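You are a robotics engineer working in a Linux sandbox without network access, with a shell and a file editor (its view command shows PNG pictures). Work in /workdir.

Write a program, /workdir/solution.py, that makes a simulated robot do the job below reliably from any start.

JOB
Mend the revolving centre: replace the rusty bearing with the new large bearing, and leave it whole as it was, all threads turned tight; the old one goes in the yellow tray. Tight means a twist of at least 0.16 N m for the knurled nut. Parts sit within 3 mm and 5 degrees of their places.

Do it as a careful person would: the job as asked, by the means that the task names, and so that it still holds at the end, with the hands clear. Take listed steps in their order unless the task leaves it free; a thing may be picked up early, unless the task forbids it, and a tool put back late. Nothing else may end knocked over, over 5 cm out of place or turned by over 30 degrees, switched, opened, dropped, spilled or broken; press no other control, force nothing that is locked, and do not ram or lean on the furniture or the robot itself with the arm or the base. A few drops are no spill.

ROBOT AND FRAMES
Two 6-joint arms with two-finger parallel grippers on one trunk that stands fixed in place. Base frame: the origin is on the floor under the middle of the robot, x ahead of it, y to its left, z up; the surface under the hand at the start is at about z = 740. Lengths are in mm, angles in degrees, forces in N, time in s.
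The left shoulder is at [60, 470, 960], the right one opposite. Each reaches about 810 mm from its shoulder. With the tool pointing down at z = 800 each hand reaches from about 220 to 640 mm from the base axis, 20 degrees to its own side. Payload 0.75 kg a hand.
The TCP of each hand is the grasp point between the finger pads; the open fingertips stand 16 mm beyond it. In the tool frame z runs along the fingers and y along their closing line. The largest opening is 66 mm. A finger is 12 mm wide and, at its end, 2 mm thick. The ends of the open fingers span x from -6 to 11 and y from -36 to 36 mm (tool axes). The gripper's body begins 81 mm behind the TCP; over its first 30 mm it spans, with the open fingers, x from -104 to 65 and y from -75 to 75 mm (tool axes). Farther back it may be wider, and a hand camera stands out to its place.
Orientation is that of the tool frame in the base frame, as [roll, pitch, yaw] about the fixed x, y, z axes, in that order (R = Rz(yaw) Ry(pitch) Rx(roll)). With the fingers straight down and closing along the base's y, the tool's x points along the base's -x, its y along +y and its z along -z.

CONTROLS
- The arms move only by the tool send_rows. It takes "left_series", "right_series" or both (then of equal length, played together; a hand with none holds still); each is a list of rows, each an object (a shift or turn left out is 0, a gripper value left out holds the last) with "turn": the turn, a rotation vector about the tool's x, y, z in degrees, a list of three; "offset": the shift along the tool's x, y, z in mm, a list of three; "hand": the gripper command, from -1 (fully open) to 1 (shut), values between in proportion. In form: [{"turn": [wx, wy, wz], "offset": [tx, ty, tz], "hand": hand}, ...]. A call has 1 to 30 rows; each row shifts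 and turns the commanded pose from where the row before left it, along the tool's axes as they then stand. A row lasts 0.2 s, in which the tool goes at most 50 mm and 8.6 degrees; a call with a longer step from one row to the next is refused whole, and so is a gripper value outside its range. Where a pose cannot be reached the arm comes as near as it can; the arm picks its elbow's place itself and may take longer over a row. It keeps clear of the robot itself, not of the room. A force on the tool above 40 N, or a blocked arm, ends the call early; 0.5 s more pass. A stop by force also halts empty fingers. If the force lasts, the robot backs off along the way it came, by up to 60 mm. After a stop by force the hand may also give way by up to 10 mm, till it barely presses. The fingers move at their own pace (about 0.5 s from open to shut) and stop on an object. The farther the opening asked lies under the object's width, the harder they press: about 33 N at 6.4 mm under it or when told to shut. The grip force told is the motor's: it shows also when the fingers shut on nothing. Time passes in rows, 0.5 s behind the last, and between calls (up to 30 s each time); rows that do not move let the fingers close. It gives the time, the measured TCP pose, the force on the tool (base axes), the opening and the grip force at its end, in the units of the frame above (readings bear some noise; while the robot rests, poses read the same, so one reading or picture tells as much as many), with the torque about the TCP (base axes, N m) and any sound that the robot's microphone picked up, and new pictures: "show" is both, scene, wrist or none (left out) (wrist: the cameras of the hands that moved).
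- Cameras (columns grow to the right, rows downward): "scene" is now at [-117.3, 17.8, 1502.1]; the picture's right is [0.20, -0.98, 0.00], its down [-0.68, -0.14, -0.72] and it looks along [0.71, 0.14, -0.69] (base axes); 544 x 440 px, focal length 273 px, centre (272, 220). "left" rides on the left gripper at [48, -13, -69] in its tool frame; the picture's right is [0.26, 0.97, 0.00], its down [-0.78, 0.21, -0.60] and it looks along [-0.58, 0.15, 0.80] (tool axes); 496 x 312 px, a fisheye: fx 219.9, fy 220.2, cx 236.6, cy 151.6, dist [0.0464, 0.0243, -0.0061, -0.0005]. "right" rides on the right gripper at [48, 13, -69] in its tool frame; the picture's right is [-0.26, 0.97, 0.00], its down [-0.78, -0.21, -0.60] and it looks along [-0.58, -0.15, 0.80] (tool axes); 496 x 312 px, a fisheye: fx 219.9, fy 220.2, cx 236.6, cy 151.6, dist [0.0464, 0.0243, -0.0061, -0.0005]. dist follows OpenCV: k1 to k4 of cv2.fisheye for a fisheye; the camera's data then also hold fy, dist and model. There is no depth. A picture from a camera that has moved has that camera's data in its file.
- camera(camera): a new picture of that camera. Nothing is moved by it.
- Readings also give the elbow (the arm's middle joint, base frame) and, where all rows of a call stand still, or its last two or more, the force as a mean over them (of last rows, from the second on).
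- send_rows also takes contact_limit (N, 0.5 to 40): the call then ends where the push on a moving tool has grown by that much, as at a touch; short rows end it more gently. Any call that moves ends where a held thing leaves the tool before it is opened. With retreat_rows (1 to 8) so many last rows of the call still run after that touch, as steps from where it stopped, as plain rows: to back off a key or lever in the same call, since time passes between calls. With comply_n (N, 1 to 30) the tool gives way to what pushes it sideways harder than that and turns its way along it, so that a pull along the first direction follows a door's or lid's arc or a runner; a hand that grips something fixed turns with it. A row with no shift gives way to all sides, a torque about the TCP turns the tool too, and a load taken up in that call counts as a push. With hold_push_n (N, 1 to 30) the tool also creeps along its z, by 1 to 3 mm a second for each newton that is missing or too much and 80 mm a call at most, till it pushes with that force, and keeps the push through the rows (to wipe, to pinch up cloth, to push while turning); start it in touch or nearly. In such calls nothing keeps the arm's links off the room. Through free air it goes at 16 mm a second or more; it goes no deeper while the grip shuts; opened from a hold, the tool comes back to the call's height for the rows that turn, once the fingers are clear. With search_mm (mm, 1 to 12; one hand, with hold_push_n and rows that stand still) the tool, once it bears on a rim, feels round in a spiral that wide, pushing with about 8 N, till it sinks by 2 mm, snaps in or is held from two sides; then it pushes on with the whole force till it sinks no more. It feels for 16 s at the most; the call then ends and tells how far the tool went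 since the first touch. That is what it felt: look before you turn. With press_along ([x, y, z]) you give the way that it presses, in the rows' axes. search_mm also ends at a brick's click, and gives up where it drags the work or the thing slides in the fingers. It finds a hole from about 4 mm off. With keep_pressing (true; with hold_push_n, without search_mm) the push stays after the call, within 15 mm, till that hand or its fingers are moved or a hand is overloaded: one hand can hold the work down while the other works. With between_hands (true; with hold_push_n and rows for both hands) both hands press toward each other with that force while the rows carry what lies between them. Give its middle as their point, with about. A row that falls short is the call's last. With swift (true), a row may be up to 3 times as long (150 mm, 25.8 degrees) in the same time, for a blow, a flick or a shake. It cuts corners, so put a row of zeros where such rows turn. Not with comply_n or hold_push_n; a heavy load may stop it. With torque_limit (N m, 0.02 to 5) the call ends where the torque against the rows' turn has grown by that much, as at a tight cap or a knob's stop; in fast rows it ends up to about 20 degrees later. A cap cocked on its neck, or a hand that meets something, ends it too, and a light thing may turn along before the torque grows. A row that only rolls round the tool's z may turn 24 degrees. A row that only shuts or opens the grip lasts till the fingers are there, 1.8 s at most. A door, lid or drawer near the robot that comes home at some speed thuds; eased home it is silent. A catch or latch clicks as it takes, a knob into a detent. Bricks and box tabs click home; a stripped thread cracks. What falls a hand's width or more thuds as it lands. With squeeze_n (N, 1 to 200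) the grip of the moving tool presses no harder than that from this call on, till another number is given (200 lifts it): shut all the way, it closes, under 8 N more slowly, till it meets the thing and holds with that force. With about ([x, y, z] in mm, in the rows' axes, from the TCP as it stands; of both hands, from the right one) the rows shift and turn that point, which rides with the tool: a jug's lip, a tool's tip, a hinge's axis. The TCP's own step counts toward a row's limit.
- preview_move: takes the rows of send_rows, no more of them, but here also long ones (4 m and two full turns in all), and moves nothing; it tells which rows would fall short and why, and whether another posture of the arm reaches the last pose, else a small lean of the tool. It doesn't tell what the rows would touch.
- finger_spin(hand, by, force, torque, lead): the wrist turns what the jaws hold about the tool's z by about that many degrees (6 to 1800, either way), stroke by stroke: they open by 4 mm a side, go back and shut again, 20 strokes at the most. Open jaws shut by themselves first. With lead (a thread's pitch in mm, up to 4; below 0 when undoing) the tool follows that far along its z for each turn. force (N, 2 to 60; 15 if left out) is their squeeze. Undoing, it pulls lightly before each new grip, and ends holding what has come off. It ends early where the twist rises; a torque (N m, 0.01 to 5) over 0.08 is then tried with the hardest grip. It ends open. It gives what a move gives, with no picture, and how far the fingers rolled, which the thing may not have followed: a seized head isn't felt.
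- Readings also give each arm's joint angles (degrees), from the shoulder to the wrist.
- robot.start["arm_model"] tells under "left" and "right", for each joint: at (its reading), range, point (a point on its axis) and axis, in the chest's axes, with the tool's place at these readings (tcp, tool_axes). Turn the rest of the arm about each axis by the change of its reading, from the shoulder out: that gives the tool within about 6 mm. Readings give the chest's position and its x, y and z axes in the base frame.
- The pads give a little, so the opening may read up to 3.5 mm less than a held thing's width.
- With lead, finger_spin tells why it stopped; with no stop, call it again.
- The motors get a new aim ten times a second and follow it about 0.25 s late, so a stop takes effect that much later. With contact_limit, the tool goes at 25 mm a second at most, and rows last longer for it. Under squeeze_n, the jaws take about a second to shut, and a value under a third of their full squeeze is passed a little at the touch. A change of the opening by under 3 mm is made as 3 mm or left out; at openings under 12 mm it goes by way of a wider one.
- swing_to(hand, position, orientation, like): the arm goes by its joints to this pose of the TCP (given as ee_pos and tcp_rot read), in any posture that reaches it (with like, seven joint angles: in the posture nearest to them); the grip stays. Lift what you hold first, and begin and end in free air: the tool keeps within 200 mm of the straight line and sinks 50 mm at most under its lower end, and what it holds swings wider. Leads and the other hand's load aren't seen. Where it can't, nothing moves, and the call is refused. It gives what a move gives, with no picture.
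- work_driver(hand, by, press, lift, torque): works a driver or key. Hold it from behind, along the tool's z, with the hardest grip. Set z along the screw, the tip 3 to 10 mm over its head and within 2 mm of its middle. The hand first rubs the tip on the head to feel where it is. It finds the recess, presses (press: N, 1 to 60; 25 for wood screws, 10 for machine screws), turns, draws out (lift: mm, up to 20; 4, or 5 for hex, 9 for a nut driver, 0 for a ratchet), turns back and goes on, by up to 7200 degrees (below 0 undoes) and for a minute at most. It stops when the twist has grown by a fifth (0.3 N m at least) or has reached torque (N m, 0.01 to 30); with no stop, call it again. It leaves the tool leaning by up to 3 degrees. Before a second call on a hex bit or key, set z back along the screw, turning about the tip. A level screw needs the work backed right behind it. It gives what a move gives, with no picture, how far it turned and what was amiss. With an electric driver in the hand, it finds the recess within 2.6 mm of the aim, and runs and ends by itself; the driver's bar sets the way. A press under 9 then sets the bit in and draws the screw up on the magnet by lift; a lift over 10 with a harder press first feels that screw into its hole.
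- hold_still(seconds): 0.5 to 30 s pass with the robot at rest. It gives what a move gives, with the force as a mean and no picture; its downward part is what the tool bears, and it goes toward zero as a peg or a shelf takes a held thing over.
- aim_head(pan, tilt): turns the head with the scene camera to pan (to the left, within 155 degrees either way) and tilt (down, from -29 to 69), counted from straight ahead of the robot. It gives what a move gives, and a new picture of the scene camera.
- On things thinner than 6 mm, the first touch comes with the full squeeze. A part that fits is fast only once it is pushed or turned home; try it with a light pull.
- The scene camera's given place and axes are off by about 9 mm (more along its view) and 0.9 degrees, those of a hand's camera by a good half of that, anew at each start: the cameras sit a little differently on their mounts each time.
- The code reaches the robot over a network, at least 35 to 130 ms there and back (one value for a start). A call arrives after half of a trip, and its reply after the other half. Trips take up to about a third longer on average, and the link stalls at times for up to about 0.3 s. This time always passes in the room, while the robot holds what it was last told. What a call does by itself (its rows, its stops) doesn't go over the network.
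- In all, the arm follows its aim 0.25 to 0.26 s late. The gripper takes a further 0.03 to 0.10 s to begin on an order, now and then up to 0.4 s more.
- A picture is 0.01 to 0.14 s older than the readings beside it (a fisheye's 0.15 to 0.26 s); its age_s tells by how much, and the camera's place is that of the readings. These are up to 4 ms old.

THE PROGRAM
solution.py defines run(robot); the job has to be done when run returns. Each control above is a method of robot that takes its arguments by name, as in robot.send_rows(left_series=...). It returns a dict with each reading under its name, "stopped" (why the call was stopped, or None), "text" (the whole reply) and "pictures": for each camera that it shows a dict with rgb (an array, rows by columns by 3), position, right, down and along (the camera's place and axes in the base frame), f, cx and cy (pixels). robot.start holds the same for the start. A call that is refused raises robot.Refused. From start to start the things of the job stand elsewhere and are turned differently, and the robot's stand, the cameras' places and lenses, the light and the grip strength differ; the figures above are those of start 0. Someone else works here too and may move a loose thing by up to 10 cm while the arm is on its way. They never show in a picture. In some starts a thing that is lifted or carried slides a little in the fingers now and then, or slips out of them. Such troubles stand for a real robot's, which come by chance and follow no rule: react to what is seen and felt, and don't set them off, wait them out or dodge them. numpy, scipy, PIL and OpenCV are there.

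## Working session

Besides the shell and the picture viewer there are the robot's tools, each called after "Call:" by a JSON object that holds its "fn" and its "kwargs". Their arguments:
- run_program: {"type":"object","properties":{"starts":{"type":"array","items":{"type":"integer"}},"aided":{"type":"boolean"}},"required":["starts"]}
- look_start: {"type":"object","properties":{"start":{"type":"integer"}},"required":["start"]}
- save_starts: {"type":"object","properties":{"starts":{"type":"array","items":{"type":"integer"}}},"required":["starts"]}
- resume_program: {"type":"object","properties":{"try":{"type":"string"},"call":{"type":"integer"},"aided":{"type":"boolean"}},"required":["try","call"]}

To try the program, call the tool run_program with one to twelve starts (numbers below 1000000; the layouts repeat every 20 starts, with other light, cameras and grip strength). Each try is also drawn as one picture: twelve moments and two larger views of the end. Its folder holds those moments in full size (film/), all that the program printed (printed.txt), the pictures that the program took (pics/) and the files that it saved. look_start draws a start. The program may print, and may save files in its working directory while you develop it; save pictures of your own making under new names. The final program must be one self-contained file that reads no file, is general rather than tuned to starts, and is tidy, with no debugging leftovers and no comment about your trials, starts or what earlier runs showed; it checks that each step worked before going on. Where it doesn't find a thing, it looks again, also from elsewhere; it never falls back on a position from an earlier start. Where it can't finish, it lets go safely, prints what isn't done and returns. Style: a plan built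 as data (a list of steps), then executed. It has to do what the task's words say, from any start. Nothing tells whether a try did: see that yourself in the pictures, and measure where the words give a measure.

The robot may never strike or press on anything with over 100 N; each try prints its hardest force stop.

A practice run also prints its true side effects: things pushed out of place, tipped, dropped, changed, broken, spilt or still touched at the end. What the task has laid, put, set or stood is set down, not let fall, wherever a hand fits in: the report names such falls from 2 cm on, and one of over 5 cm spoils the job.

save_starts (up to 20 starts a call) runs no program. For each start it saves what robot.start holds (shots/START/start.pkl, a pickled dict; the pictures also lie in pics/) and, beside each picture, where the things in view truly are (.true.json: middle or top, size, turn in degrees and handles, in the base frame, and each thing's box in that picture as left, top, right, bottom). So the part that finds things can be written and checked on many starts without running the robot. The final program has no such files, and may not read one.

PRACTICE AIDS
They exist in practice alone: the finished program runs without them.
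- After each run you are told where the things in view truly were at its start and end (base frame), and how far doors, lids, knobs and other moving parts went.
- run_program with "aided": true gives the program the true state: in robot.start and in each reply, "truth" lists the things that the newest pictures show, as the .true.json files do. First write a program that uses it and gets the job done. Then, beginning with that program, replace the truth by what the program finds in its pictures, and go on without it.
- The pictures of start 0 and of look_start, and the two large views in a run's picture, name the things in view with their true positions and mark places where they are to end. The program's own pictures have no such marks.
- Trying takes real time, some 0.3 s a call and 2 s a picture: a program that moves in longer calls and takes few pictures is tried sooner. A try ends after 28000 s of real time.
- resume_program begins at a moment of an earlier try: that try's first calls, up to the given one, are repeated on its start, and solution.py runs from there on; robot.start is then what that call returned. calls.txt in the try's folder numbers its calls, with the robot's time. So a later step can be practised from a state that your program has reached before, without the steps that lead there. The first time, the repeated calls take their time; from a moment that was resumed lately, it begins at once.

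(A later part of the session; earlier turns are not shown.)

```bash
cd /workdir; cat dev/bench.py; cat dev/dbg.py; cat dev/build.sh; cat dev/ed.py
```

```text
# ---------------------------------------------------------------- colours seen from above

# Colours relative to the table's: log of red over blue, of green over both, and of brightness.
TABLE = (0.0, 0.0, 0.0)
STEEL = (-0.27, -0.05, 0.12)
SHINE = (-0.12, -0.09, 0.18)
BRASS = (0.75, 0.23, 0.03)
BLACK = (-0.26, -0.06, -0.8)
RUST = (0.39, -0.07, -0.52)
DARK_SEAL = (-0.05, -0.07, -0.78)
RED_SEAL = (0.43, -0.31, -0.13)
BLUE_SEAL = (-1.0, -0.09, -0.18)
BLUE_PAINT = (-0.74, -0.02, -0.55)
HOLE = (-0.08, 0.0, -1.12)
WIDE_BRASS_HOLE = (0.45, 0.08, -1.15)
NARROW_BRASS_HOLE = (0.97, 0.25, -1.15)


class PlanView:
    """A square of a level plane as a picture shows it, in colours relative to the table's."""

    def __init__(self, picture, camera, middle, half, level, cell, screens=()):
        self.cell = cell
        self.grid = np.asarray(middle[:2]) + self.offsets(half)
        points = apply(inverse(camera), np.dstack([self.grid, np.full(self.grid.shape[:2], level)]))
        pixels = picture.project(points)
        self.seen = picture.inside(pixels) & (points[..., 2] > 0)
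        for shape, place in screens:
            back = inverse(place)
            hidden = shape.hides(apply(back, points[::3, ::3].reshape(-1, 3)), back[:3, 3], 2.0)
            hidden = hidden.reshape(points[::3, ::3].shape[:2]).astype(np.uint8)
            self.seen &= cv2.resize(hidden, self.seen.shape, interpolation=cv2.INTER_NEAREST) == 0
        red, green, blue = np.log(np.moveaxis(picture.sample(pixels), -1, 0) + 8)
        self.tone = np.dstack([red - blue, green - (red + blue) / 2, (red + green + blue) / 3])
        wooden = self.seen & (np.abs(self.tone - [0.3, 0.055, 4.5]) < [0.3, 0.05, 0.7]).all(-1)
        if wooden.any():
            self.tone -= np.median(self.tone[wooden], 0)
        self.tone[..., 2] = np.maximum(self.tone[..., 2], -1.2)

    def offsets(self, half):
        steps = self.cell * np.arange(-int(half / self.cell), int(half / self.cell) + 1)
        return np.dstack(np.meshgrid(steps, steps, indexing="ij"))

    def unlike(self, colour):
        off = (((self.tone - colour) / [0.33, 0.17, 0.55]) ** 2).sum(-1)
        return np.where(self.seen, off / (1 + off), 0.6).astype(np.float32)

    def misfit(self, patches):
        """For each cell, how badly a pattern of (mask, colour) patches fits there, from 0 to 1."""
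        return sum(cv2.filter2D(self.unlike(colour), -1, mask / mask.sum(), borderType=cv2.BORDER_REPLICATE)
                   for mask, colour in patches) / len(patches)

    def best(self, misfit):
        index = np.unravel_index(misfit.argmin(), misfit.shape)
        return float(misfit[index]), self.grid[index]

    def rings(self, paint):
        """Misfit of concentric (from, to, colour) rings."""
        off = np.linalg.norm(self.offsets(paint[-1][1]), axis=-1)
        return self.misfit([((off >= low) & (off <= high), colour) for low, high, colour in paint])

    def middle_misfit(self, paint):
        """Misfit of what shows of concentric rings round the middle."""
        off = np.linalg.norm(self.grid - self.grid.mean((0, 1)), axis=-1)
        cells = [self.unlike(colour)[self.seen & (off >= low) & (off <= high)] for low, high, colour in paint]
        return np.r_[0.6, np.concatenate(cells)].mean()

    def plate(self, angles):
        """Misfit and frame of the blue plate with bare table round it, turned by one of the angles."""
        results = []
        for angle in angles:
            x, y = np.moveaxis(self.offsets(100) @ turn([0, 0, angle])[:2, :2], -1, 0)
            out = np.maximum(np.abs(x) - Plate.HALF[0], np.abs(y) - Plate.HALF[1])
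            patches = [(out < 0, BLUE_PAINT), ((out > 0) & (out < 14), TABLE)]
            results.append((*self.best(self.misfit(patches)), angle))
        misfit, place, angle = min(results, key=lambda result: result[0])
        return misfit, level_frame(place, 0, angle)

    def blob(self, mask):
        """The places of the largest connected piece of a mask."""
        count, labels = cv2.connectedComponents((mask & self.seen).astype(np.uint8))
        if count < 2:
            return np.zeros((0, 2))
        return self.grid[labels == 1 + np.bincount(labels.ravel())[1:].argmax()]

    def tray(self):
        """Frame of the yellow tray if all of it shows, else None."""
        places = self.blob((self.tone[..., 0] > 0.35) & (self.tone[..., 1] > 0.12))
        if len(places) * self.cell ** 2 < 7000:
            return None
        middle, size, angle = cv2.minAreaRect(places.astype(np.float32))
        if np.abs(np.sort(size) - np.sort(2 * TRAY_HALF)).max() > 22:
            return None
        return level_frame(middle, 0, angle + 90 * (size[1] > size[0]))

    def leaflet(self):
        """Frame at the middle of the leaflet's foot with x pointing behind it, or None."""
        places = self.blob((self.tone[..., 0] < -0.06) & (self.tone[..., 2] > 0.1))
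        if len(places) * self.cell ** 2 < 10000:
            return None
        feet = []
        for angle in range(-44, 45, 2):
            local = places @ turn([0, 0, angle])[:2, :2]
            front = np.sort(local[:, 0])[10]
            along = local[local[:, 0] < front + 16, 1]
            feet.append((len(along), angle, [front, (along.min() + along.max()) / 2, 0]))
        _, angle, foot = max(feet)
        return level_frame(turn([0, 0, angle]) @ foot, 0, angle)


def level_frame(place, height, heading=0.0):
    return pose([place[0], place[1], height], turn([0, 0, heading]))


# ---------------------------------------------------------------- the things of the job

class Part:
    """A ring of the centre.

    seat is the height of its foot on the spindle, entry a height just over its first close fit,
    tips the height of the fingertips over its foot, and paint the colours of its top.
    """

    def __init__(self, name, profile, bore, rings, seat, entry, tips, paint, weight=0.0):
        self.name, self.seat, self.entry, self.tips, self.weight = name, seat, entry, tips, weight
        self.shape = Turned(profile, bore, rings)
        self.outline = Turned(profile, outlined=False)
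        self.radius, self.height = self.shape.radius, self.shape.height
        self.paint = paint + [(self.radius + 3, self.radius + 9, TABLE)]
        self.top = [ring for ring in paint if bore < ring[0] < profile[-1][0]]


def bearing(name, radius, height, bore, seal, seat, colours):
    radii = (bore, *seal, radius)
    rings = [(r, height) for r in radii] + [(bore, 0.3), (radius, 0.3)]
    paint = [(0, bore - 1.5, HOLE)] + [(a + 0.4, b - 0.4, c) for a, b, c in zip(radii, radii[1:], colours)]
    return Part(name, [(radius, 0), (radius, height)], bore, rings, seat, 125, 1, paint)


RUSTY = bearing("rusty bearing", 17.5, 10, 8.6, (11.4, 15.1), 68, (RUST, DARK_SEAL, RUST))
LARGE = bearing("large bearing", 17.5, 10, 8.6, (11.4, 15.1), 68, (SHINE, RED_SEAL, SHINE))
SMALL = bearing("small bearing", 16, 9, 7.6, (10.1, 13.9), 92.6, (STEEL, BLUE_SEAL, STEEL))
SPACER = Part("brass spacer", [(11.5, 0), (11.5, 15)], 7.6, [(11.5, 0.3), (11.5, 15), (7.6, 15), (7.6, 0.3)],
              seat=77.8, entry=125, tips=3.5, paint=[(0, 6.5, WIDE_BRASS_HOLE), (8.2, 11, BRASS), (12.5, 14, TABLE)])
CONE = Part("cone head", [(27.1, 0), (27.1, 25.8), (14.3, 48)], 10.5,
            [(27.1, 0), (27.1, 25.8), (14.3, 48), (10.5, 48)], seat=65, entry=107, tips=10,
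            paint=[(0, 6, HOLE), (6, 9.5, HOLE), (11, 14, STEEL), (16, 22, TABLE)], weight=4.3)
COLLAR = Part("flanged collar", [(10, 0), (10, 12), (13.5, 12), (13.5, 22)], 7.6,
              [(10, 0.3), (13.5, 12), (13.5, 22), (7.6, 22)],
              seat=101.5, entry=125, tips=14, paint=[(0, 6.5, HOLE), (8.2, 10.5, BLACK), (10.5, 13, BLACK)])
NUT = Part("knurled nut", [(13.85, 0), (13.85, 14)], 5.2, [(13.85, 0.5), (13.85, 14), (5.2, 14)],
           seat=123.5, entry=141, tips=2, paint=[(0, 4.2, NARROW_BRASS_HOLE), (5.8, 8, BRASS), (11, 13.2, BRASS)])

BEARINGS = (RUSTY, LARGE, SMALL)

SPINDLE_TOP, THREAD_START = 138.0, 133.0
SPINDLE = Turned([(20, 11), (20, 46), (12, 46), (12, 68), (8.5, 68), (8.5, 92), (7.5, 93), (7.5, 119),
                  (5, 121), (5, SPINDLE_TOP)], outlined=False)
TRAY_HALF, TRAY_FLOOR, TRAY_RIM = np.array([65.0, 50.0]), 4.0, 25.0
TABLE_HEIGHT = 740.0


class Bench:
    """What stands where, in a frame with the base's axes on the table under the spindle.

    stack holds the heights of the parts on the spindle, places the spots of those on the table.
    """

    def __init__(self, picture):
        camera = shifted(picture.frame, -TABLE_HEIGHT * UP)
        misfit, plate = PlanView(picture, camera, (480, 0), 420, 9, 4).plate(range(-90, 90, 10))
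        if misfit > 0.4:
            raise Trouble("the stand is not in sight")
        self.scores = [misfit]  #D
        angles = turn_of(plate[:3, :3])[2] + np.arange(-8, 9, 2)
        plate = PlanView(picture, camera, plate[:2, 3], 120, 9, 2).plate(angles)[1]
        self.frame = pose(plate[:3, 3] + TABLE_HEIGHT * UP)
        self.plate = pose(axes=plate[:3, :3])
        camera, middle = inverse(self.frame) @ picture.frame, np.array([420, 0]) - plate[:2, 3]
        self.tray = PlanView(picture, camera, middle, 480, 18, 3).tray()
        if self.tray is None:
            raise Trouble("the tray is not in sight")
        view = PlanView(picture, camera, middle, 480, 0, 4)
        self.leaflet = view.leaflet()
        bare = cv2.medianBlur((view.unlike(TABLE) < 0.5).astype(np.uint8), 3)
        self.grid = view.grid
        self.room = view.cell * cv2.distanceTransform(np.pad(bare, 1), cv2.DIST_L2, 5)[1:-1, 1:-1]
        self.stack = {part: part.seat for part in (RUSTY, SPACER, SMALL, CONE, COLLAR, NUT)}
        self.places = {}
        redness = cv2.GaussianBlur(view.tone[..., 1], (0, 0), 1.5)
        aside = (cv2.dilate(self.room, np.ones((25, 25))) < 20) | (self.heights(self.grid, 5) > 0)
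        self.places[LARGE] = view.best(redness + aside)[1]
        self.scores += [view.best(redness + aside)[0], view.best(redness + aside + (np.linalg.norm(self.grid - self.places[LARGE], axis=-1) < 40))[0]]  #D

    def heights(self, places, margin, skip=()):
        """Height of what stands within margin of each of the places."""
        def local(frame):
            return np.moveaxis((places - frame[:2, 3]) @ frame[:2, :2], -1, 0)

        def box(frame, half):
            x, y = np.abs(local(frame))
            return (x < half[0] + margin) & (y < half[1] + margin)

        off = np.linalg.norm(places, axis=-1) - margin
        found = [15.0 * box(self.plate, Plate.HALF), 68.0 * (off < 20), SPINDLE_TOP * (off < 8)]
        found += [(foot + part.height) * (off < part.radius) for part, foot in self.stack.items()]
        found += [part.height * (np.linalg.norm(places - place, axis=-1) < part.radius + margin)
                  for part, place in self.places.items() if part not in skip]
        if "tray" not in skip:
            found.append(TRAY_RIM * box(self.tray, TRAY_HALF))
        if self.leaflet is not None:
            behind, along = local(self.leaflet)
            found.append(np.clip(1.8 * (behind + margin + 8), 0, 270) * (np.abs(along) < 225 + margin))
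        return np.max(found, 0)

    def clears(self, points, margin, skip=()):
        heights = self.heights(points[..., :2], margin, skip)
        return bool(np.all((heights == 0) | (points[..., 2] > heights + margin / 2)))

    def room_near(self, place):
        return self.room[np.linalg.norm(self.grid - place, axis=-1) < 60].max(initial=0)

    def free_places(self, part, shoulder):
        """Bare spots with room for the part and the fingers, first those between stand and shoulder."""
        places = self.grid[::4, ::4][self.room[::4, ::4] > part.radius + 30]
        places = places[self.heights(places, part.radius + 38, [part]) == 0]
        places = places[np.linalg.norm(places, axis=1) > 125]
        return places[np.argsort(np.linalg.norm(places - 0.2 * shoulder[:2], axis=1))]


# ---- DEBUG
import pickle,os,copy,traceback,time
np.set_printoptions(precision=1,suppress=True,linewidth=170)
FITS=[];_last=[];_R=[None]
ALL={p.name:p for p in (RUSTY,LARGE,SMALL,SPACER,CONE,COLLAR,NUT)}
class Logged:
    def __init__(s,robot):
        s._r=robot;s.start=robot.start;s.Refused=robot.Refused;s.log=[];s.shots=[];s.n=0;s.truth={};s.marks={};s.resume=None;s.clock=0;s.C=None
        if robot.start['clock']>0.5:
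            name,step=open('/workdir/dev/resume.txt').read().split()
            d=pickle.load(open('/workdir/runs/%s/log.pkl'%name,'rb'));s.start=d['start'];s.resume=(int(step),d['marks'][int(step)]);s.n=s.resume[1]['n'];s.marks={k:v for k,v in d['marks'].items() if k<int(step)}
        for t in s.start.get('truth') or []:
            if t['name'] in ('knurled nut','cone head'): s.C=t['centre']
        if s.resume: s.C=s.resume[1]['C']
    def __getattr__(s,name):
        def g(**k):
            r=getattr(s._r,name)(**k);s.n+=1;s.clock=r.get('clock',s.clock)
            if r.get('pictures'):
                s.truth={t['name']:t for t in r.get('truth') or []}
                if s.C is None and 'knurled nut' in s.truth: s.C=s.truth['knurled nut']['centre']
            if 'sound' in r.get('text','').lower() or 'heard' in r.get('text','').lower(): say('    SOUND',[l for l in r['text'].split('\n') if 'sound' in l.lower() or 'heard' in l.lower()])
            s.log.append((s.n,name,k,{a:b for a,b in r.items() if a!='text'}));return r
        return g
    def save(s): pickle.dump(dict(log=s.log,shots=s.shots,start=s.start,marks=s.marks,C=s.C),open('log.pkl','wb'))
def truth(part,bench):
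    R=_R[0];t=R.truth.get(part.name)
    return None if t is None or R.C is None else '%s t%d'%(np.array(t['centre'])-[R.C[0],R.C[1],740+part.height/2],t['tilt'])
def overlay(pic,fits,text=''):
    im=cv2.resize(pic.rgb,None,fx=2,fy=2,interpolation=cv2.INTER_CUBIC)
    for fit,found in fits:
        e=fit.visible(found.frame)
        if len(e)==0: continue
        uv,_=fit.pixels(found.frame,e);t,n,w=fit.match(found.frame,e,2);ok=(np.abs(((t-uv)*n).sum(1))<1)&(w>0)
        for p,o in zip(uv,ok): cv2.circle(im,(int((p[0]*2+.5)*16),int((p[1]*2+.5)*16)),14,(0,255,0) if o else (255,0,0),-1,cv2.LINE_AA,4)
        text+=' %.2f/%d'%(found.share,found.weight)
    cv2.putText(im,text,(250,18),0,.55,(255,255,255),3);cv2.putText(im,text,(250,18),0,.55,(0,0,0),1)
    return im
def flush():
    if _last:
        n,p=_last.pop();cv2.imwrite('v%03d.jpg'%n,overlay(p,FITS,str(n))[:,:,::-1])
        _R[0].shots[-1]['shares']=[(type(f.bodies[0][0]).__name__,g.share,g.weight,g.step) for f,g in FITS]
    FITS.clear()
def shot(arm,picture):
    flush();R=_R[0]
    R.shots.append(dict(n=R.n,side=arm.side,cam=arm.camera(),tool=arm.where,opening=arm.opening,held=arm.held and arm.held.name,hold=copy.copy(arm.hold),truth=R.truth))
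    _last.append((len(R.shots),picture));say('   v%d call %d t%.0f'%(len(R.shots),R.n,R.clock))
_log=open('log.txt','w')
def say(*a): print(*a,file=_log,flush=True)
def _pack(v):
    if isinstance(v,Part): return ('PART',v.name)
    if isinstance(v,dict): return {_pack(k):_pack(x) for k,x in v.items()}
    if isinstance(v,(list,set)): return type(v)(_pack(x) for x in v)
    return copy.deepcopy(v)
def _unpack(v):
    if isinstance(v,tuple) and len(v)==2 and isinstance(v[0],str) and v[0]=='PART': return ALL[v[1]]
    if isinstance(v,dict): return {_unpack(k):_unpack(x) for k,x in v.items()}
    if isinstance(v,(list,set)): return type(v)(_unpack(x) for x in v)
    return v
def checkpoint(job,number,title):
    R=_R[0]
    if R.resume:
        step,m=R.resume
        if number<step: return True
        if number==step:
            job.bench=Bench.__new__(Bench);job.bench.__dict__.update(_unpack(m['bench']))
            by={a.side:a for a in job.arms}
            for d in m['arms']: by[d['side']].__dict__.update(_unpack(d))
            job.arms=[by[d['side']] for d in m['arms']];job.worker=job.arms[0];job.busy=by[m['busy']]
    if number:
        R.marks[number]=dict(n=R.n,C=R.C,bench=_pack(job.bench.__dict__),busy=job.busy.side,arms=[_pack({k:v for k,v in a.__dict__.items() if k not in ('robot','reply')}) for a in job.arms])
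    say('STEP',number,title,'call',R.n,'t%.0f'%R.clock,'cpu%.0f'%time.process_time(),job.busy.sag if job.busy else '')
    return False
_run=run
if os.path.exists('/workdir/dev/plan.txt'): PLAN=eval(open('/workdir/dev/plan.txt').read())
def run(robot):
    _R[0]=R=Logged(robot)
    try: _run(R)
    except Exception:
        say(traceback.format_exc());print(traceback.format_exc()[-400:])
    finally: flush();R.save()
#!/bin/bash
# build.sh dev | final
cd /workdir
if [ "$1" = final ]; then cat dev/core.py dev/bench.py dev/job.py | grep -v '#D$' > solution.py
else cat dev/core.py dev/bench.py dev/job.py dev/dbg.py > solution.py; fi
python3 -m py_compile solution.py; python3 -m pyflakes solution.py 2>/dev/null | head
def edit(f,*pairs):
    s=open(f).read()
    for a,b in pairs:
        assert s.count(a)==1,(s.count(a),a)
        s=s.replace(a,b)
    open(f,'w').write(s)
def between(f,a,b,new):
    s=open(f).read();assert s.count(a)==1,(s.count(a),a)
    i=s.index(a);j=s.index(b,i+1);open(f,'w').write(s[:i]+new+s[j:])
```

```bash
cd /workdir; sed -n 1,420p dev/job.py
```

```text
# ---------------------------------------------------------------- the job

AXIS = np.zeros(2)
OVER_SPINDLE = 178.0
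HELD_SPREAD = spread_of(1.5, 0.4, 2.0, 0.7, 5.0, 0.01)
STROKE = 240
TIGHT = 0.33
ATTEMPTS = 4


def hand_points(arm, opening):
    """Points on the underside of the fingers, their rail, both cameras and the wrist."""
    fingers = [(x, side * (opening / 2 + y), z) for side in (1, -1)
               for z, xs, ys in ((16, (-5, 10), (0, 3)), (0, (-8, 12), (0, 10)), (-20, (-15, 0, 16), (3, 18)),
                                 (-45, (-22, 3, 28), (5, 17, 28))) for x in xs for y in ys]
    rail = [(x, y, z) for x, z in ((-20, -81), (0, -81), (20, -81), (20, -105)) for y in np.linspace(-76, 76, 12)]
    camera = [(x, arm.mount[1, 3] + y, z) for y in (-12, 0, 12)
              for x, z in ((35, -95), (46, -78), (64, -80), (62, -100))]
    wrist = [(x, y, z) for y in (-21, -7, 7, 21) for x, z in
             ((26, -145), (26, -170), (26, -195), (-44, -95), (-66, -114), (-90, -106), (-112, -100), (-120, -122))]
    return np.array(fingers + rail + camera + wrist)


def grip_on(part, lean=0.0):
    """The part's frame in the tool's when it is well held."""
    rise = np.sin(np.radians(lean))
    aside = (1.2 if part is NUT else 1.8) + 4 * rise
    return inverse(pose([0, 0, part.tips + 4 + 7 * rise], hand_axes(0, lean)) @ pose([-aside, 0, -12]))


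def span_for(part):
    return min(66.0, 2 * part.radius + 14)


def round_about(count):
    """A small shift off the axis, another one each time."""
    return turn([0, 0, 137 * count])[:2, 0] * (0.9 + 0.2 * count)


class Job:
    def __init__(self, robot):
        self.robot = robot
        self.arms = [Arm(robot, side, pose(TABLE_HEIGHT * UP)) for side in ("left", "right")]
        self.glances = itertools.cycle([(0, 50), (14, 46), (-14, 54), (0, 40)])
        self.worker = self.busy = self.bench = self.lost = None

    # seeing

    def view(self, arm, target, distance, swerve=0.0, ahead=15.0):
        """A free pose from which the hand's camera sees a point from about that far, clear of the fingers."""
        way = np.array([-np.sin(np.radians(ahead)), 0, np.cos(np.radians(ahead))])
        for farther in range(0, 200, 15):
            for aside in (0, 30, -30):
                axes = hand_axes(arm.outward(target) + swerve + aside)
                sight = arm.mount[:3, 3] * [1, 0, 1] + (distance + farther) * way
                goal = arm.lean_in(pose(target - axes @ sight, axes), target)
                if self.bench.clears(apply(goal, self.points(arm)), 18):
                    return goal
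        raise Trouble("there is no room for a look")

    def points(self, arm):
        points = hand_points(arm, arm.opening)
        if arm.held:
            return np.vstack([points, apply(arm.hold, circle(arm.held.radius, 0, 8)[:, :3])])
        return points

    def screens(self, arm):
        screens = [arm.finger_screen()]
        if arm.held:
            screens.append((arm.held.outline, inverse(arm.camera_in_tool()) @ arm.hold))
        return screens

    def column(self, arm, but=None):
        """The spindle and the parts on it, as screens."""
        camera = inverse(arm.camera())
        return [(SPINDLE, camera)] + [(part.outline, camera @ pose(foot * UP))
                                      for part, foot in self.bench.stack.items() if part is not but]

    def look(self, arm):
        picture = arm.picture()
        arm.drift()
        shot(arm, picture)  #D
        return picture

    def see_stand(self, arm, picture):
        bodies = [(Plate(), self.bench.plate), (SPINDLE, pose())]
        whole = NUT in self.bench.stack and not arm.calibrated
        bodies += [(part.shape if whole and part in (CONE, NUT) else part.outline, pose(foot * UP))
                   for part, foot in self.bench.stack.items()]
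        return arm.learn(lambda state: inverse(arm.camera(state)), picture, bodies, self.screens(arm), 0.45).good

    def see_held(self, arm, picture):
        """Measures how the part sits in the fingers, and returns whether it is still held well."""
        part, camera = arm.held, inverse(arm.camera_in_tool())
        fit = Fit(picture, [(part.shape, pose())], [arm.finger_screen()] + self.column(arm))
        found = fit.solve(camera @ arm.hold, HELD_SPREAD, 4)
        if found.share < 0.55:
            found = max(found, fit.solve(camera @ arm.hold, 9 * HELD_SPREAD, 8), key=lambda other: other.share)
        FITS.append((fit, found))  #D
        say('    held %.2f' % found.share, found.step, 'truth', truth(arm.held, self.bench), 'est', (arm.camera() @ found.frame)[:3, 3], 'hold', (inverse(camera) @ found.frame)[:3, 3] - grip_on(part, arm.lean)[:3, 3])  #D
        if found.share < 0.38:
            return False
        arm.hold[:3, 3] = (inverse(camera) @ found.frame)[:3, 3]
        aside, _, out = arm.hold[:3, 3] - grip_on(part, arm.lean)[:3, 3]
        return np.hypot(*found.step[3:5]) < 6 and -4 < aside < 4.5 and -5 < out < 4

    def see_on_spindle(self, arm, picture, part):
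        """The height at which the part sits on the spindle, or None if it is not seen there."""
        camera, screens = inverse(arm.camera()), self.screens(arm) + self.column(arm, part)
        fit = Fit(picture, [(part.shape, pose())], screens)
        found = max((fit.solve(camera @ pose(height * UP), spread_of(0.7, 0.7, 2, 1, 1, 0.01))
                     for height in np.arange(part.seat, SPINDLE_TOP + 2, 4)),
                    key=lambda found: found.share * (found.weight > 15))
        foot = (arm.camera() @ found.frame)[:3, 3]
        view = PlanView(picture, arm.camera(), foot, 90, foot[2] + part.height, 1.0, screens[:2])
        FITS.append((fit, found))  #D
        say('    on spindle', part.name, '%.2f %.2f' % (found.share, view.middle_misfit(part.top)), foot, truth(part, self.bench))  #D
        return foot[2] if found.share > 0.5 and view.middle_misfit(part.top) < 0.55 else None

    def calibrate(self, arm):
        """Learns the arm's errors from views of the stand and of its own fingers."""
        seen = 0
        for swerve, distance, opening in ((0, 290, 66), (45, 225, 45), (-30, 225, 56), (20, 330, 66), (-50, 260, 45)):
            arm.open_to(opening)
            self.travel(arm, self.view(arm, 50 * UP, distance, swerve, 22))
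            picture = self.look(arm)
            arm.learn(lambda state: inverse(arm.camera_in_tool(state)), picture,
                      [(Fingers(arm.opening), pose())], (), 0.5)
            seen += self.see_stand(arm, picture)
            if seen == 3:
                break
        else:
            raise Trouble("the stand could not be measured")
        say('  calibrated', arm.side, arm.state)  #D
        arm.calibrated = True
        if arm is self.worker:
            self.bench.plate = level_frame(AXIS, 0, arm.unturn_stand()) @ self.bench.plate

    def misfits(self, arm, picture, part, middle, half):
        """A plan view round a place, and how unlike the part standing on the table each of its cells is."""
        view = PlanView(picture, arm.camera(), middle, half, part.height, 1.0, self.screens(arm))
        return view, view.rings(part.paint) + (self.bench.heights(view.grid, 0, self.bench.places) > 0)

    def doubt(self, arm, picture, part, misfit, place):
        """How doubtful it is that the part stands at about that place, and its foot there."""
        if misfit > 0.45:
            return 1.0, None
        fit = Fit(picture, [(part.shape, pose())], self.screens(arm))
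        rise = 0.4 if arm is self.worker else 2.5
        found = fit.solve(inverse(arm.camera()) @ level_frame(place, 0), spread_of(2, 2, rise, 0.4, 0.4, 0.01), 3)
        FITS.append((fit, found))  #D
        say('    scan', part.name, '%.2f %.2f' % (misfit, found.share), (arm.camera() @ found.frame)[:3, 3], truth(part, self.bench))  #D
        return misfit - 0.3 * found.share if found.share > 0.45 else 1.0, (arm.camera() @ found.frame)[:3, 3]

    def scan(self, arm, picture):
        """Notes where the loose parts in a picture stand now, and returns their feet."""
        sightings, seen = [], {}
        for part, last in self.bench.places.items():
            view, misfit = self.misfits(arm, picture, part, last, 135)
            far = np.linalg.norm(view.grid - last, axis=-1) > 25
            for cells, most in ((misfit + far, 0.2), (misfit + ~far, 0.1)):
                doubt, foot = self.doubt(arm, picture, part, *view.best(cells))
                if doubt < most:
                    sightings.append((doubt, part, foot))
        eye = arm.camera()[:3, 3]
        for _, part, foot in sorted(sightings, key=lambda sighting: sighting[0]):
            top = foot + part.height * UP
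            if part not in seen and not any(other.outline.hides(np.array([top - spot]), eye - spot, 2)[0]
                                            for other, spot in seen.items()):
                seen[part] = foot
        self.bench.places.update({part: foot[:2] for part, foot in seen.items()})
        return seen

    def inspect(self, arm, part, place):
        """Looks at a place from close by, and returns the part's foot if it stands there."""
        for _ in range(3):
            self.travel(arm, self.view(arm, np.r_[place, part.height], 140))
            foot = self.scan(arm, self.look(arm)).get(part)
            if foot is None or np.linalg.norm(foot[:2] - place) < 25:
                return foot
            place = foot[:2]
        return None

    def find(self, arm, part):
        """The part's foot: looks where it was last seen, then farther and farther round."""
        last = self.bench.places[part]
        foot, ruled_out = self.inspect(arm, part, last), []
        for off, angle in [(0, 0)] + [(off, angle) for off in (130, 260) for angle in range(0, 360, 60)]:
            middle = last + turn([0, 0, angle])[:2, 0] * off
            if foot is None and self.bench.room_near(middle) > 20:
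                self.travel(arm, self.view(arm, np.r_[middle, 0], 320))
                view, misfit = self.misfits(arm, self.look(arm), part, middle, 170)
                misfit, place = view.best(misfit + sum(np.linalg.norm(view.grid - spot, axis=-1) < 20
                                                       for spot in ruled_out))
                say('    search', part.name, middle, '%.2f' % misfit, place, truth(part, self.bench))  #D
                if misfit < 0.5:
                    self.bench.places[part] = place
                    foot = self.inspect(arm, part, place)
                    ruled_out.append(place)
        if foot is None:
            self.bench.places[part] = last
            raise Trouble(f"the {part.name} is not to be found")
        return foot

    def find_tray(self, arm):
        """Notes where the tray is now, and returns the picture that shows it."""
        for swerve, distance in ((0, 330), (40, 400), (-40, 400)):
            self.travel(arm, self.view(arm, self.bench.tray[:3, 3], distance, swerve, 10))
            picture = self.look(arm)
            tray = PlanView(picture, arm.camera(), self.bench.tray[:2, 3], 200, 20, 2, self.screens(arm)).tray()
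            say('  tray', None if tray is None else tray[:2, 3], self.bench.tray[:2, 3])  #D
            if tray is not None:
                self.bench.tray = tray
                return picture
        raise Trouble("the tray is not to be found")

    # moving about

    def rest(self, arm):
        side = 1 if arm.side == "left" else -1
        goal = inverse(arm.stand) @ pose([310, 430 * side, 1040], hand_axes(0))
        if arm is self.busy:
            self.travel(arm, goal)
        else:
            arm.swing(goal)

    def use(self, arm):
        """Lets the other arm withdraw, and makes this one ready."""
        if self.busy not in (None, arm):
            self.rest(self.busy)
        self.busy = arm
        if not arm.calibrated:
            self.calibrate(arm)
        return arm

    def travel(self, arm, goal):
        """Up, across over whatever stands between, and down to the goal."""
        points, start = self.points(arm), arm.where
        far = np.linalg.norm(goal[:2, 3] - start[:2, 3]) > 40
        for level in range(55 if far else 0, 300, 6):
            first, last = (arm.lean_in(shifted(end, max(0, level - apply(end, points)[:, 2].min()) * UP))
                           for end in (start, goal))
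            if self.bench.clears(np.array([apply(frame, points) for frame in arm.arc(first, last, 12)]), 12):
                break
        else:
            raise Trouble("there is no clear way")
        if not arm.aim_known:
            self.go(arm, arm.line(start, first, 10))
            arm.swing(first)
            start = first
        up, down = (arm.line(a, b, pace) if np.linalg.norm(gap(a, b)[:3]) > 2 else []
                    for a, b, pace in ((start, first, 10), (last, goal, 15)))
        self.go(arm, up + arm.arc(first, last, 25) + down)

    def go(self, arm, poses, **options):
        stopped = not arm.follow(poses, **options)
        self.check_grip(arm)
        if stopped:
            raise Trouble(f"the arm was stopped: {arm.reply['stopped']}")

    def go_to(self, arm, goal, pace, **options):
        self.go(arm, arm.line(arm.where, goal, pace), **options)

    # holding

    def grips(self, arm, part):
        return -5 < arm.opening - 2 * part.radius < 2.5

    def check_grip(self, arm):
        part = arm.held
        if part and not self.grips(arm, part):
            say('    GRIP', part.name, arm.opening, self.foot(arm))  #D
            self.bench.places[part] = self.foot(arm)[:2]
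            self.lost, arm.held = part, None
            raise Trouble(f"the {part.name} has left the fingers")

    def grasp(self, arm, part, frame, lean=0):
        arm.shut()
        if not self.grips(arm, part):
            say('    MISS', part.name, arm.opening, truth(part, self.bench))  #D
            raise Trouble(f"the fingers missed the {part.name}")
        arm.held, arm.hold, arm.lean = part, inverse(arm.where) @ frame, lean
        arm.hold[1, 3] = 0.0
        self.bench.places.pop(part, None)
        self.bench.stack.pop(part, None)

    def release(self, arm):
        part, foot = arm.held, self.foot(arm)
        if self.on_spindle(arm):
            self.bench.stack[part] = max(foot[2], part.seat)
        else:
            self.bench.places[part] = foot[:2]
        arm.held = None
        arm.ease()
        arm.open_to(span_for(part))

    def foot(self, arm):
        return apply(arm.where, arm.hold[:3, 3])

    def on_spindle(self, arm):
        foot = self.foot(arm)
        return np.linalg.norm(foot[:2]) < 15 and foot[2] < SPINDLE_TOP + 3

    def holding(self, arm, place, height, heading):
        """The tool's pose that puts the held part's foot there."""
        return level_frame(place, height, heading) @ inverse(arm.hold)

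    # choosing arms and spots; a carrier is an arm with the lean of its hand

    @property
    def upright(self):
        return self.worker, 0

    def heading_for(self, carrier, part, place, skip=(), least=6):
        """A heading with which the hand reaches and fits round the part at that place, or None."""
        arm, lean = carrier
        points, grip, goals = hand_points(arm, span_for(part)), inverse(grip_on(part, lean)), {}
        for swerve in sorted(range(-150, 151, 5), key=abs):
            goal = level_frame(place, 0, arm.outward(place) + swerve) @ grip
            stretch, reach = arm.stretch(goal)
            if stretch > reach - least / 3:
                break
            goals[swerve] = goal
        for margin in range(15, least - 1, -3):
            for swerve, goal in goals.items():
                if self.bench.clears(apply(goal, points), margin, (part, *skip)) and arm.at_ease(goal):
                    return arm.outward(place) + swerve
        return None

    def carriers(self, part, place, skip=()):
        """The carriers that serve for the part at that place, the handiest first."""
        ways = [(self.upright, 6)] + [((arm, lean), least) for least, most in ((12, 33), (6, 45))
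                                      for arm in self.arms for lean in range(0, most + 1, 3)]
        return (carrier for carrier, least in ways if self.heading_for(carrier, part, place, skip, least) is not None)

    def hinders(self, part, place):
        """Whether the part, standing there, would be in the way of taking up another."""
        places = self.bench.places
        others = {other: spot for other, spot in places.items() if other is not part}
        near = [other for other, spot in others.items() if np.linalg.norm(spot - place) < 190]
        handiest = []
        for self.bench.places in (others, {**others, part: place}):
            handiest.append([next(self.carriers(other, others[other]), None) for other in near])
        self.bench.places = places
        return handiest[0] != handiest[1]

    def spot_for(self, part, *carriers):
        """A free spot that suits the carriers as well as the upright working hand, or None."""
        shoulder = self.worker.shoulder
        for place in self.bench.free_places(part, shoulder):
            if (260 < np.linalg.norm(place - shoulder[:2]) < 565
                    and all(self.heading_for(carrier, part, place, (), 15) is not None
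                            for carrier in (*carriers, self.upright)) and not self.hinders(part, place)):
                return place
        return None

    # on the table

    def pick(self, carrier, part, foot):
        arm, lean = carrier
        frame = level_frame(foot, foot[2], self.heading_for(carrier, part, foot[:2]))
        goal = frame @ inverse(grip_on(part, lean))
        arm.open_to(span_for(part))
        self.travel(arm, shifted(goal, (part.height - part.tips + 10) * UP))
        self.go_to(arm, shifted(goal, 7 * UP), 6)
        arm.settle(goal, 1.0, 1.0)
        self.grasp(arm, part, frame, lean)
        say('  picked', part.name, arm.side, 'lean', lean, 'op', arm.opening, arm.hold[:3, 3])  #D
        self.go_to(arm, shifted(goal, 25 * UP), 6)

    def take(self, part, suits):
        """Picks the part up with the handiest carrier that suits, and returns that carrier, or None."""
        def suitable():
            return filter(suits, self.carriers(part, self.bench.places[part]))

        looked = []
        for _ in self.arms:
            arm = next((arm for arm, _ in suitable() if arm not in looked), None if looked else self.busy)
            if arm is None:
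                break
            foot = self.find(self.use(arm), part)
            looked.append(arm)
            carrier = next((carrier for carrier in suitable() if carrier[0] is arm), None)
            if carrier:
                self.pick(carrier, part, foot)
                return carrier
        return None

    def fetch(self, part):
        """Takes a part from the table, upright in the working hand, if need be by way of a better spot."""
        for _ in range(3):
            carrier = self.take(part, lambda way: way == self.upright or self.spot_for(part, way) is not None)
            if carrier == self.upright:
                return
            if carrier:
                self.park()
        raise Trouble(f"no hand gets at the {part.name}")

    def set_down(self, arm, place, level, heading):
        part = arm.held
        self.travel(arm, self.holding(arm, place, level + 20, heading))
        self.see_held(arm, self.look(arm))
        for depth in (4, 8):
            self.go_to(arm, self.holding(arm, place, level - depth, heading), 3)
            height = self.foot(arm)[2] - level
            if height > 3 - depth and not 2 < height < 6:
                break
        say('  down', part.name, self.foot(arm), level, depth, arm.force.round(0))  #D
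        if height > 6:
            raise Trouble(f"something is in the way of the {part.name}")
        self.release(arm)
        self.go_to(arm, shifted(arm.where, (part.height - part.tips + 12) * UP), 7)

    def park(self, *onward):
        """Stands the held part on a free spot, from which the onward carriers can take it."""
        arm = self.busy
        part, carrier = arm.held, (arm, arm.lean)
        for _ in range(4):
```

```bash
cd /workdir; sed -n 421,900p dev/job.py
```

```text
            place = self.spot_for(part, carrier, *onward)
            if place is None:
                break
            self.travel(arm, self.view(arm, np.r_[place, 0], 200, ahead=6))
            self.scan(arm, self.look(arm))
            heading = self.heading_for(carrier, part, place)
            if heading is not None and self.bench.heights(place, part.radius + 25) == 0:
                return self.set_down(arm, place, 0, heading)
        raise Trouble(f"there is no free spot for the {part.name}")

    def tray_heading(self, carrier, part):
        return self.heading_for(carrier, part, self.bench.tray[:2, 3], ["tray"])

    def lay_in_tray(self, arm, heading):
        part = arm.held
        self.set_down(arm, self.bench.tray[:2, 3], TRAY_FLOOR, heading)
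        place = self.bench.places[part]
        picture = self.find_tray(arm)
        view = PlanView(picture, arm.camera(), place, 200, TRAY_FLOOR + part.height, 1.0, self.screens(arm))
        inside = np.abs((view.grid - self.bench.tray[:2, 3]) @ self.bench.tray[:2, :2]) < TRAY_HALF - 15
        misfit, _ = view.best(view.rings(part.top) + ~inside.all(-1))
        say('  in tray %.2f' % misfit, _, truth(part, self.bench))  #D
        if misfit > 0.55:
            raise Trouble(f"the {part.name} is not seen in the tray")
        del self.bench.places[part]

    # on the spindle

    def at_axis(self, height, swerve=0.0, place=AXIS):
        """The working hand's pose that puts the held part on the spindle's axis."""
        return self.holding(self.worker, place, height, self.worker.outward(AXIS) + swerve)

    def check_spindle(self, part, swerve=0.0):
        """Looks down the spindle, notes how high the part sits on it, and returns whether it is seen there."""
        arm = self.use(self.worker)
        self.travel(arm, pose(OVER_SPINDLE * UP, hand_axes(arm.outward(AXIS) + swerve)))
        picture = self.look(arm)
        if not self.see_stand(arm, picture):
            arm.calibrated = False
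            raise Trouble("the stand is not where it was")
        height = self.see_on_spindle(arm, picture, part)
        if height is not None:
            self.bench.stack[part] = part.seat if height < part.seat + 2.5 else height
            self.bench.places.pop(part, None)
        return height is not None

    def straddle(self, part, swerve=0.0):
        """Brings the open fingers round a part on the spindle, and returns the part's frame."""
        arm = self.use(self.worker)
        arm.open_to(span_for(part))
        self.check_spindle(part, swerve)
        frame = level_frame(AXIS, self.bench.stack[part], arm.outward(AXIS) + swerve)
        goal = frame @ inverse(grip_on(part))
        self.go_to(arm, shifted(goal, 6 * UP), 8)
        arm.settle(goal)
        return frame

    def twist(self, start, end, place=AXIS):
        """Slides the held part from one height to another while turning it to and fro."""
        arm = self.worker
        arm.follow([self.at_axis(start + (end - start) * row / 12, 20 * (abs((row - 3) % 12 - 6) - 3), place)
                    for row in range(1, 13)], swift=True)
        say('    twist %.1f->%.1f' % (start, end), np.round(place, 1), self.foot(arm), arm.force.round(0), arm.opening)  #D
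        self.check_grip(arm)
        return self.foot(arm)[2]

    def work_up(self):
        """Twists the held part up and off the spindle."""
        arm = self.worker
        aim = height = self.foot(arm)[2]
        for _ in range(20):
            if height > arm.held.entry - 1:
                return self.go_to(arm, self.at_axis(SPINDLE_TOP + 15), 4)
            start, aim = aim, height + 14
            height = self.twist(start, aim)
        raise Trouble(f"the {arm.held.name} is stuck on the spindle")

    def line_up(self):
        """Brings the held part onto the spindle's axis, just over its first close fit."""
        arm = self.worker
        part = arm.held
        self.travel(arm, self.at_axis(SPINDLE_TOP + 18))
        picture = self.look(arm)
        if not self.see_held(arm, picture):
            raise Trouble(f"the {part.name} has shifted in the fingers")
        self.see_stand(arm, picture)
        arm.settle(self.at_axis(SPINDLE_TOP + 4), 1.0, 3.0)
        if part.entry < SPINDLE_TOP:
            self.go_to(arm, self.at_axis(part.entry), 3, shake=1.0)
        arm.settle(self.at_axis(part.entry), 0.6, 2.0)

    def work_down(self):
        """Twists the held part down to its seat, feeling round where it meets a shoulder.

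        Only the bearings are pressed home; the other parts sink the last bit without a twist.
        """
        arm = self.worker
        part, snug = arm.held, arm.held in BEARINGS
        aim = height = self.foot(arm)[2]
        stalls = 0
        while height > part.seat + (6 if not snug else 2 if stalls else -0.3):
            if stalls == 9:
                raise Trouble(f"the {part.name} does not go down")
            guided = height < part.entry - 9
            start = aim
            aim = max(height - (10 if guided else 6) - min(stalls, 3), part.seat - (9 if snug else 0))
            before, height = height, self.twist(start, aim, AXIS if guided or stalls < 2 else round_about(stalls))
            stalls = stalls + 1 if before - height < 0.7 else 0
        if not snug:
            self.go_to(arm, self.at_axis(part.seat - 1.5), 2, shake=1.0)
            say('    sunk', self.foot(arm), arm.force.round(0), arm.opening)  #D

    # the nut

    def grip_nut(self, swerve):
        """Rolls the open hand to one side, takes the nut there, and returns the height of its foot."""
        arm = self.worker
        if arm.held:
            self.release(arm)
        frame = level_frame(AXIS, self.bench.stack[NUT], arm.outward(AXIS) + swerve)
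        goal = frame @ inverse(grip_on(NUT))
        arm.roll((arm.posture(goal)[5] - arm.aim[5]) * arm.roll_sign)
        off = apply(goal, arm.pivot) - apply(arm.where, arm.pivot)
        if np.hypot(*off[:2]) > 1.5 or abs(off[2]) > 1.8:
            arm.settle(goal)
        self.grasp(arm, NUT, frame)
        if not self.see_held(arm, self.look(arm)):
            raise Trouble("the nut sits badly in the fingers")
        return self.foot(arm)[2]

    def turn_nut(self, angle, pace=24.0, **options):
        """Turns the held nut clockwise, and returns whether the turn was stopped."""
        arm = self.worker
        stopped = arm.roll(angle, pace, **options)["stopped"]
        say('    turn %.0f' % angle, self.foot(arm), arm.opening, arm.force.round(0), 'M', arm.moment[2], 'j6 %.1f' % arm.joints[5], bool(stopped))  #D
        self.check_grip(arm)
        return bool(stopped)

    def nut_lifts(self):
        """Pulls a little harder each time, till the held nut follows or is felt to be fast."""
        arm = self.worker
        start = arm.where
        for rise in (4, 7, 10, 13):
            self.go_to(arm, shifted(start, rise * UP), 3)
            say('    pull', self.foot(arm), arm.force.round(0))  #D
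            if self.foot(arm)[2] > THREAD_START + 2.5:
                return True
            if arm.force[2] < -7:
                break
        return False

    def unscrew(self):
        arm = self.worker
        self.straddle(NUT, -STROKE / 2)
        for _ in range(18):
            height = self.grip_nut(-STROKE / 2)
            self.turn_nut(-STROKE)
            if height > THREAD_START - 2.5 and self.nut_lifts():
                return self.go_to(arm, shifted(arm.where, (SPINDLE_TOP + 15 - self.foot(arm)[2]) * UP), 4)
        raise Trouble("the nut does not come off")

    def start_nut(self):
        """Lowers the held nut over the spindle's end onto the start of the thread."""
        arm = self.worker
        for attempt in range(8):
            place = round_about(attempt) if attempt else AXIS
            if attempt:
                arm.settle(self.at_axis(NUT.entry, place=place), 0.6, 2.0)
            self.go_to(arm, self.at_axis(THREAD_START - 3, place=place), 1.2, shake=1.0)
            say('    start', self.foot(arm), arm.force.round(0), arm.opening)  #D
            if self.foot(arm)[2] < THREAD_START + 2.5:
                return
        raise Trouble("the nut does not go onto the spindle")

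    def tighten(self):
        """Turns the nut on in small steps, and returns whether it has become tight within this stroke."""
        arm = self.worker
        while arm.joints[5] * arm.roll_sign < STROKE / 2 + 30:
            self.turn_nut(5, 5)
            if abs(arm.moment[2]) > TIGHT:
                return True
        return False

    def screw_down(self):
        arm = self.worker
        for _ in range(18):
            height = self.grip_nut(STROKE / 2)
            self.go_to(arm, shifted(arm.where, -(4 if height > THREAD_START - 2 else 1) * UP), 2)
            if self.turn_nut(STROKE, 24 if height > NUT.seat + 2.5 else 8, torque_limit=0.15) and self.tighten():
                return
        raise Trouble("the nut does not get tight")

    # steps

    def survey(self):
        for arm in self.arms:
            self.rest(arm)
        pan, tilt = next(self.glances)
        self.robot.aim_head(pan=pan, tilt=tilt)
        self.bench = Bench(Picture(self.robot.camera(camera="scene")["pictures"]["scene"]))
        for arm in self.arms:
            arm.expect(self.bench.frame)
        self.arms.sort(key=lambda arm: np.linalg.norm(arm.shoulder))
        self.worker = self.arms[0]
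        self.use(self.worker)

    def take_off(self, part):
        if part is NUT:
            return self.unscrew()
        self.grasp(self.worker, part, self.straddle(part))
        say('  grasp', part.name, self.worker.opening, self.worker.hold[:3, 3])  #D
        self.work_up()

    def remove(self, part):
        if part in self.bench.stack:
            self.take_off(part)
            self.park()

    def discard(self, part):
        if part in self.bench.stack:
            self.take_off(part)
        for _ in range(4):
            if not self.busy.held and not self.take(part, lambda way: self.tray_heading(way, part) is not None):
                self.fetch(part)
            arm = self.busy
            carrier = arm, arm.lean
            if self.tray_heading(carrier, part) is not None:
                self.find_tray(arm)
            heading = self.tray_heading(carrier, part)
            if heading is not None:
                return self.lay_in_tray(arm, heading)
            onward = (way for way in self.carriers(part, self.bench.tray[:2, 3], ["tray"])
                      if self.spot_for(part, carrier, way) is not None)
            self.park(next(onward, carrier))
        raise Trouble("the tray is out of reach")

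    def mount(self, part):
        arm = self.worker
        if part in self.bench.stack:
            self.grasp(arm, part, self.straddle(part))
        else:
            self.fetch(part)
            self.line_up()
        self.work_down()
        self.release(arm)
        self.check_spindle(part)
        if self.bench.stack[part] > part.seat + 2.5:
            raise Trouble(f"the {part.name} is not home")

    def fasten(self):
        if NUT in self.bench.stack:
            self.straddle(NUT, STROKE / 2)
        else:
            self.fetch(NUT)
            self.line_up()
            self.start_nut()
        self.screw_down()
        self.release(self.worker)
        self.check_spindle(NUT)
        if self.bench.stack[NUT] > NUT.seat + 2.5:
            raise Trouble("the nut is not home")

    def withdraw(self):
        if self.busy:
            self.rest(self.busy)

    def recover(self):
        """Empties the hand safely, and finds out where a lost part has got to."""
        arm = self.busy
        if arm is None:
            return
        self.check_grip(arm)
        if arm.held and self.on_spindle(arm):
            if self.foot(arm)[2] < (THREAD_START + 2.5 if arm.held is NUT else arm.held.entry - 12):
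                self.release(arm)
            else:
                self.work_up()
        if arm.held:
            return self.park()
        arm.ease()
        arm.open_to(arm.span)
        part, self.lost = self.lost, None
        if part and not (np.linalg.norm(self.bench.places[part]) < 40 and self.check_spindle(part)):
            self.find(self.busy, part)


PLAN = [
    ("find the centre, the new bearing and the tray", Job.survey),
    ("unscrew the knurled nut", Job.remove, NUT),
    ("take off the flanged collar", Job.remove, COLLAR),
    ("take off the cone head", Job.remove, CONE),
    ("take off the small bearing", Job.remove, SMALL),
    ("take off the brass spacer", Job.remove, SPACER),
    ("put the rusty bearing in the tray", Job.discard, RUSTY),
    ("fit the new large bearing", Job.mount, LARGE),
    ("put back the brass spacer", Job.mount, SPACER),
    ("put back the small bearing", Job.mount, SMALL),
    ("put back the cone head", Job.mount, CONE),
    ("put back the flanged collar", Job.mount, COLLAR),
    ("screw the knurled nut tight", Job.fasten),
]


def worked(job, action, *things):
    try:
        action(job, *things)
        return True
    except (Trouble, job.robot.Refused) as trouble:
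        print(f"{action.__name__}: {trouble}")
        say('TROUBLE', action.__name__, trouble)  #D
        return False


def carry_out(job, action, *things):
    for _ in range(ATTEMPTS):
        if worked(job, action, *things):
            return True
        any(worked(job, Job.recover) for _ in range(3))
    return False


def run(robot):
    job = Job(robot)
    for number, (title, *step) in enumerate(PLAN):
        if checkpoint(job, number, title): continue  #D
        if not carry_out(job, *step):
            print("not done:", "; ".join(title for title, *_ in PLAN[number:]))
            break
    carry_out(job, Job.withdraw)
    say('END t%.0f' % robot.clock)  #D
```

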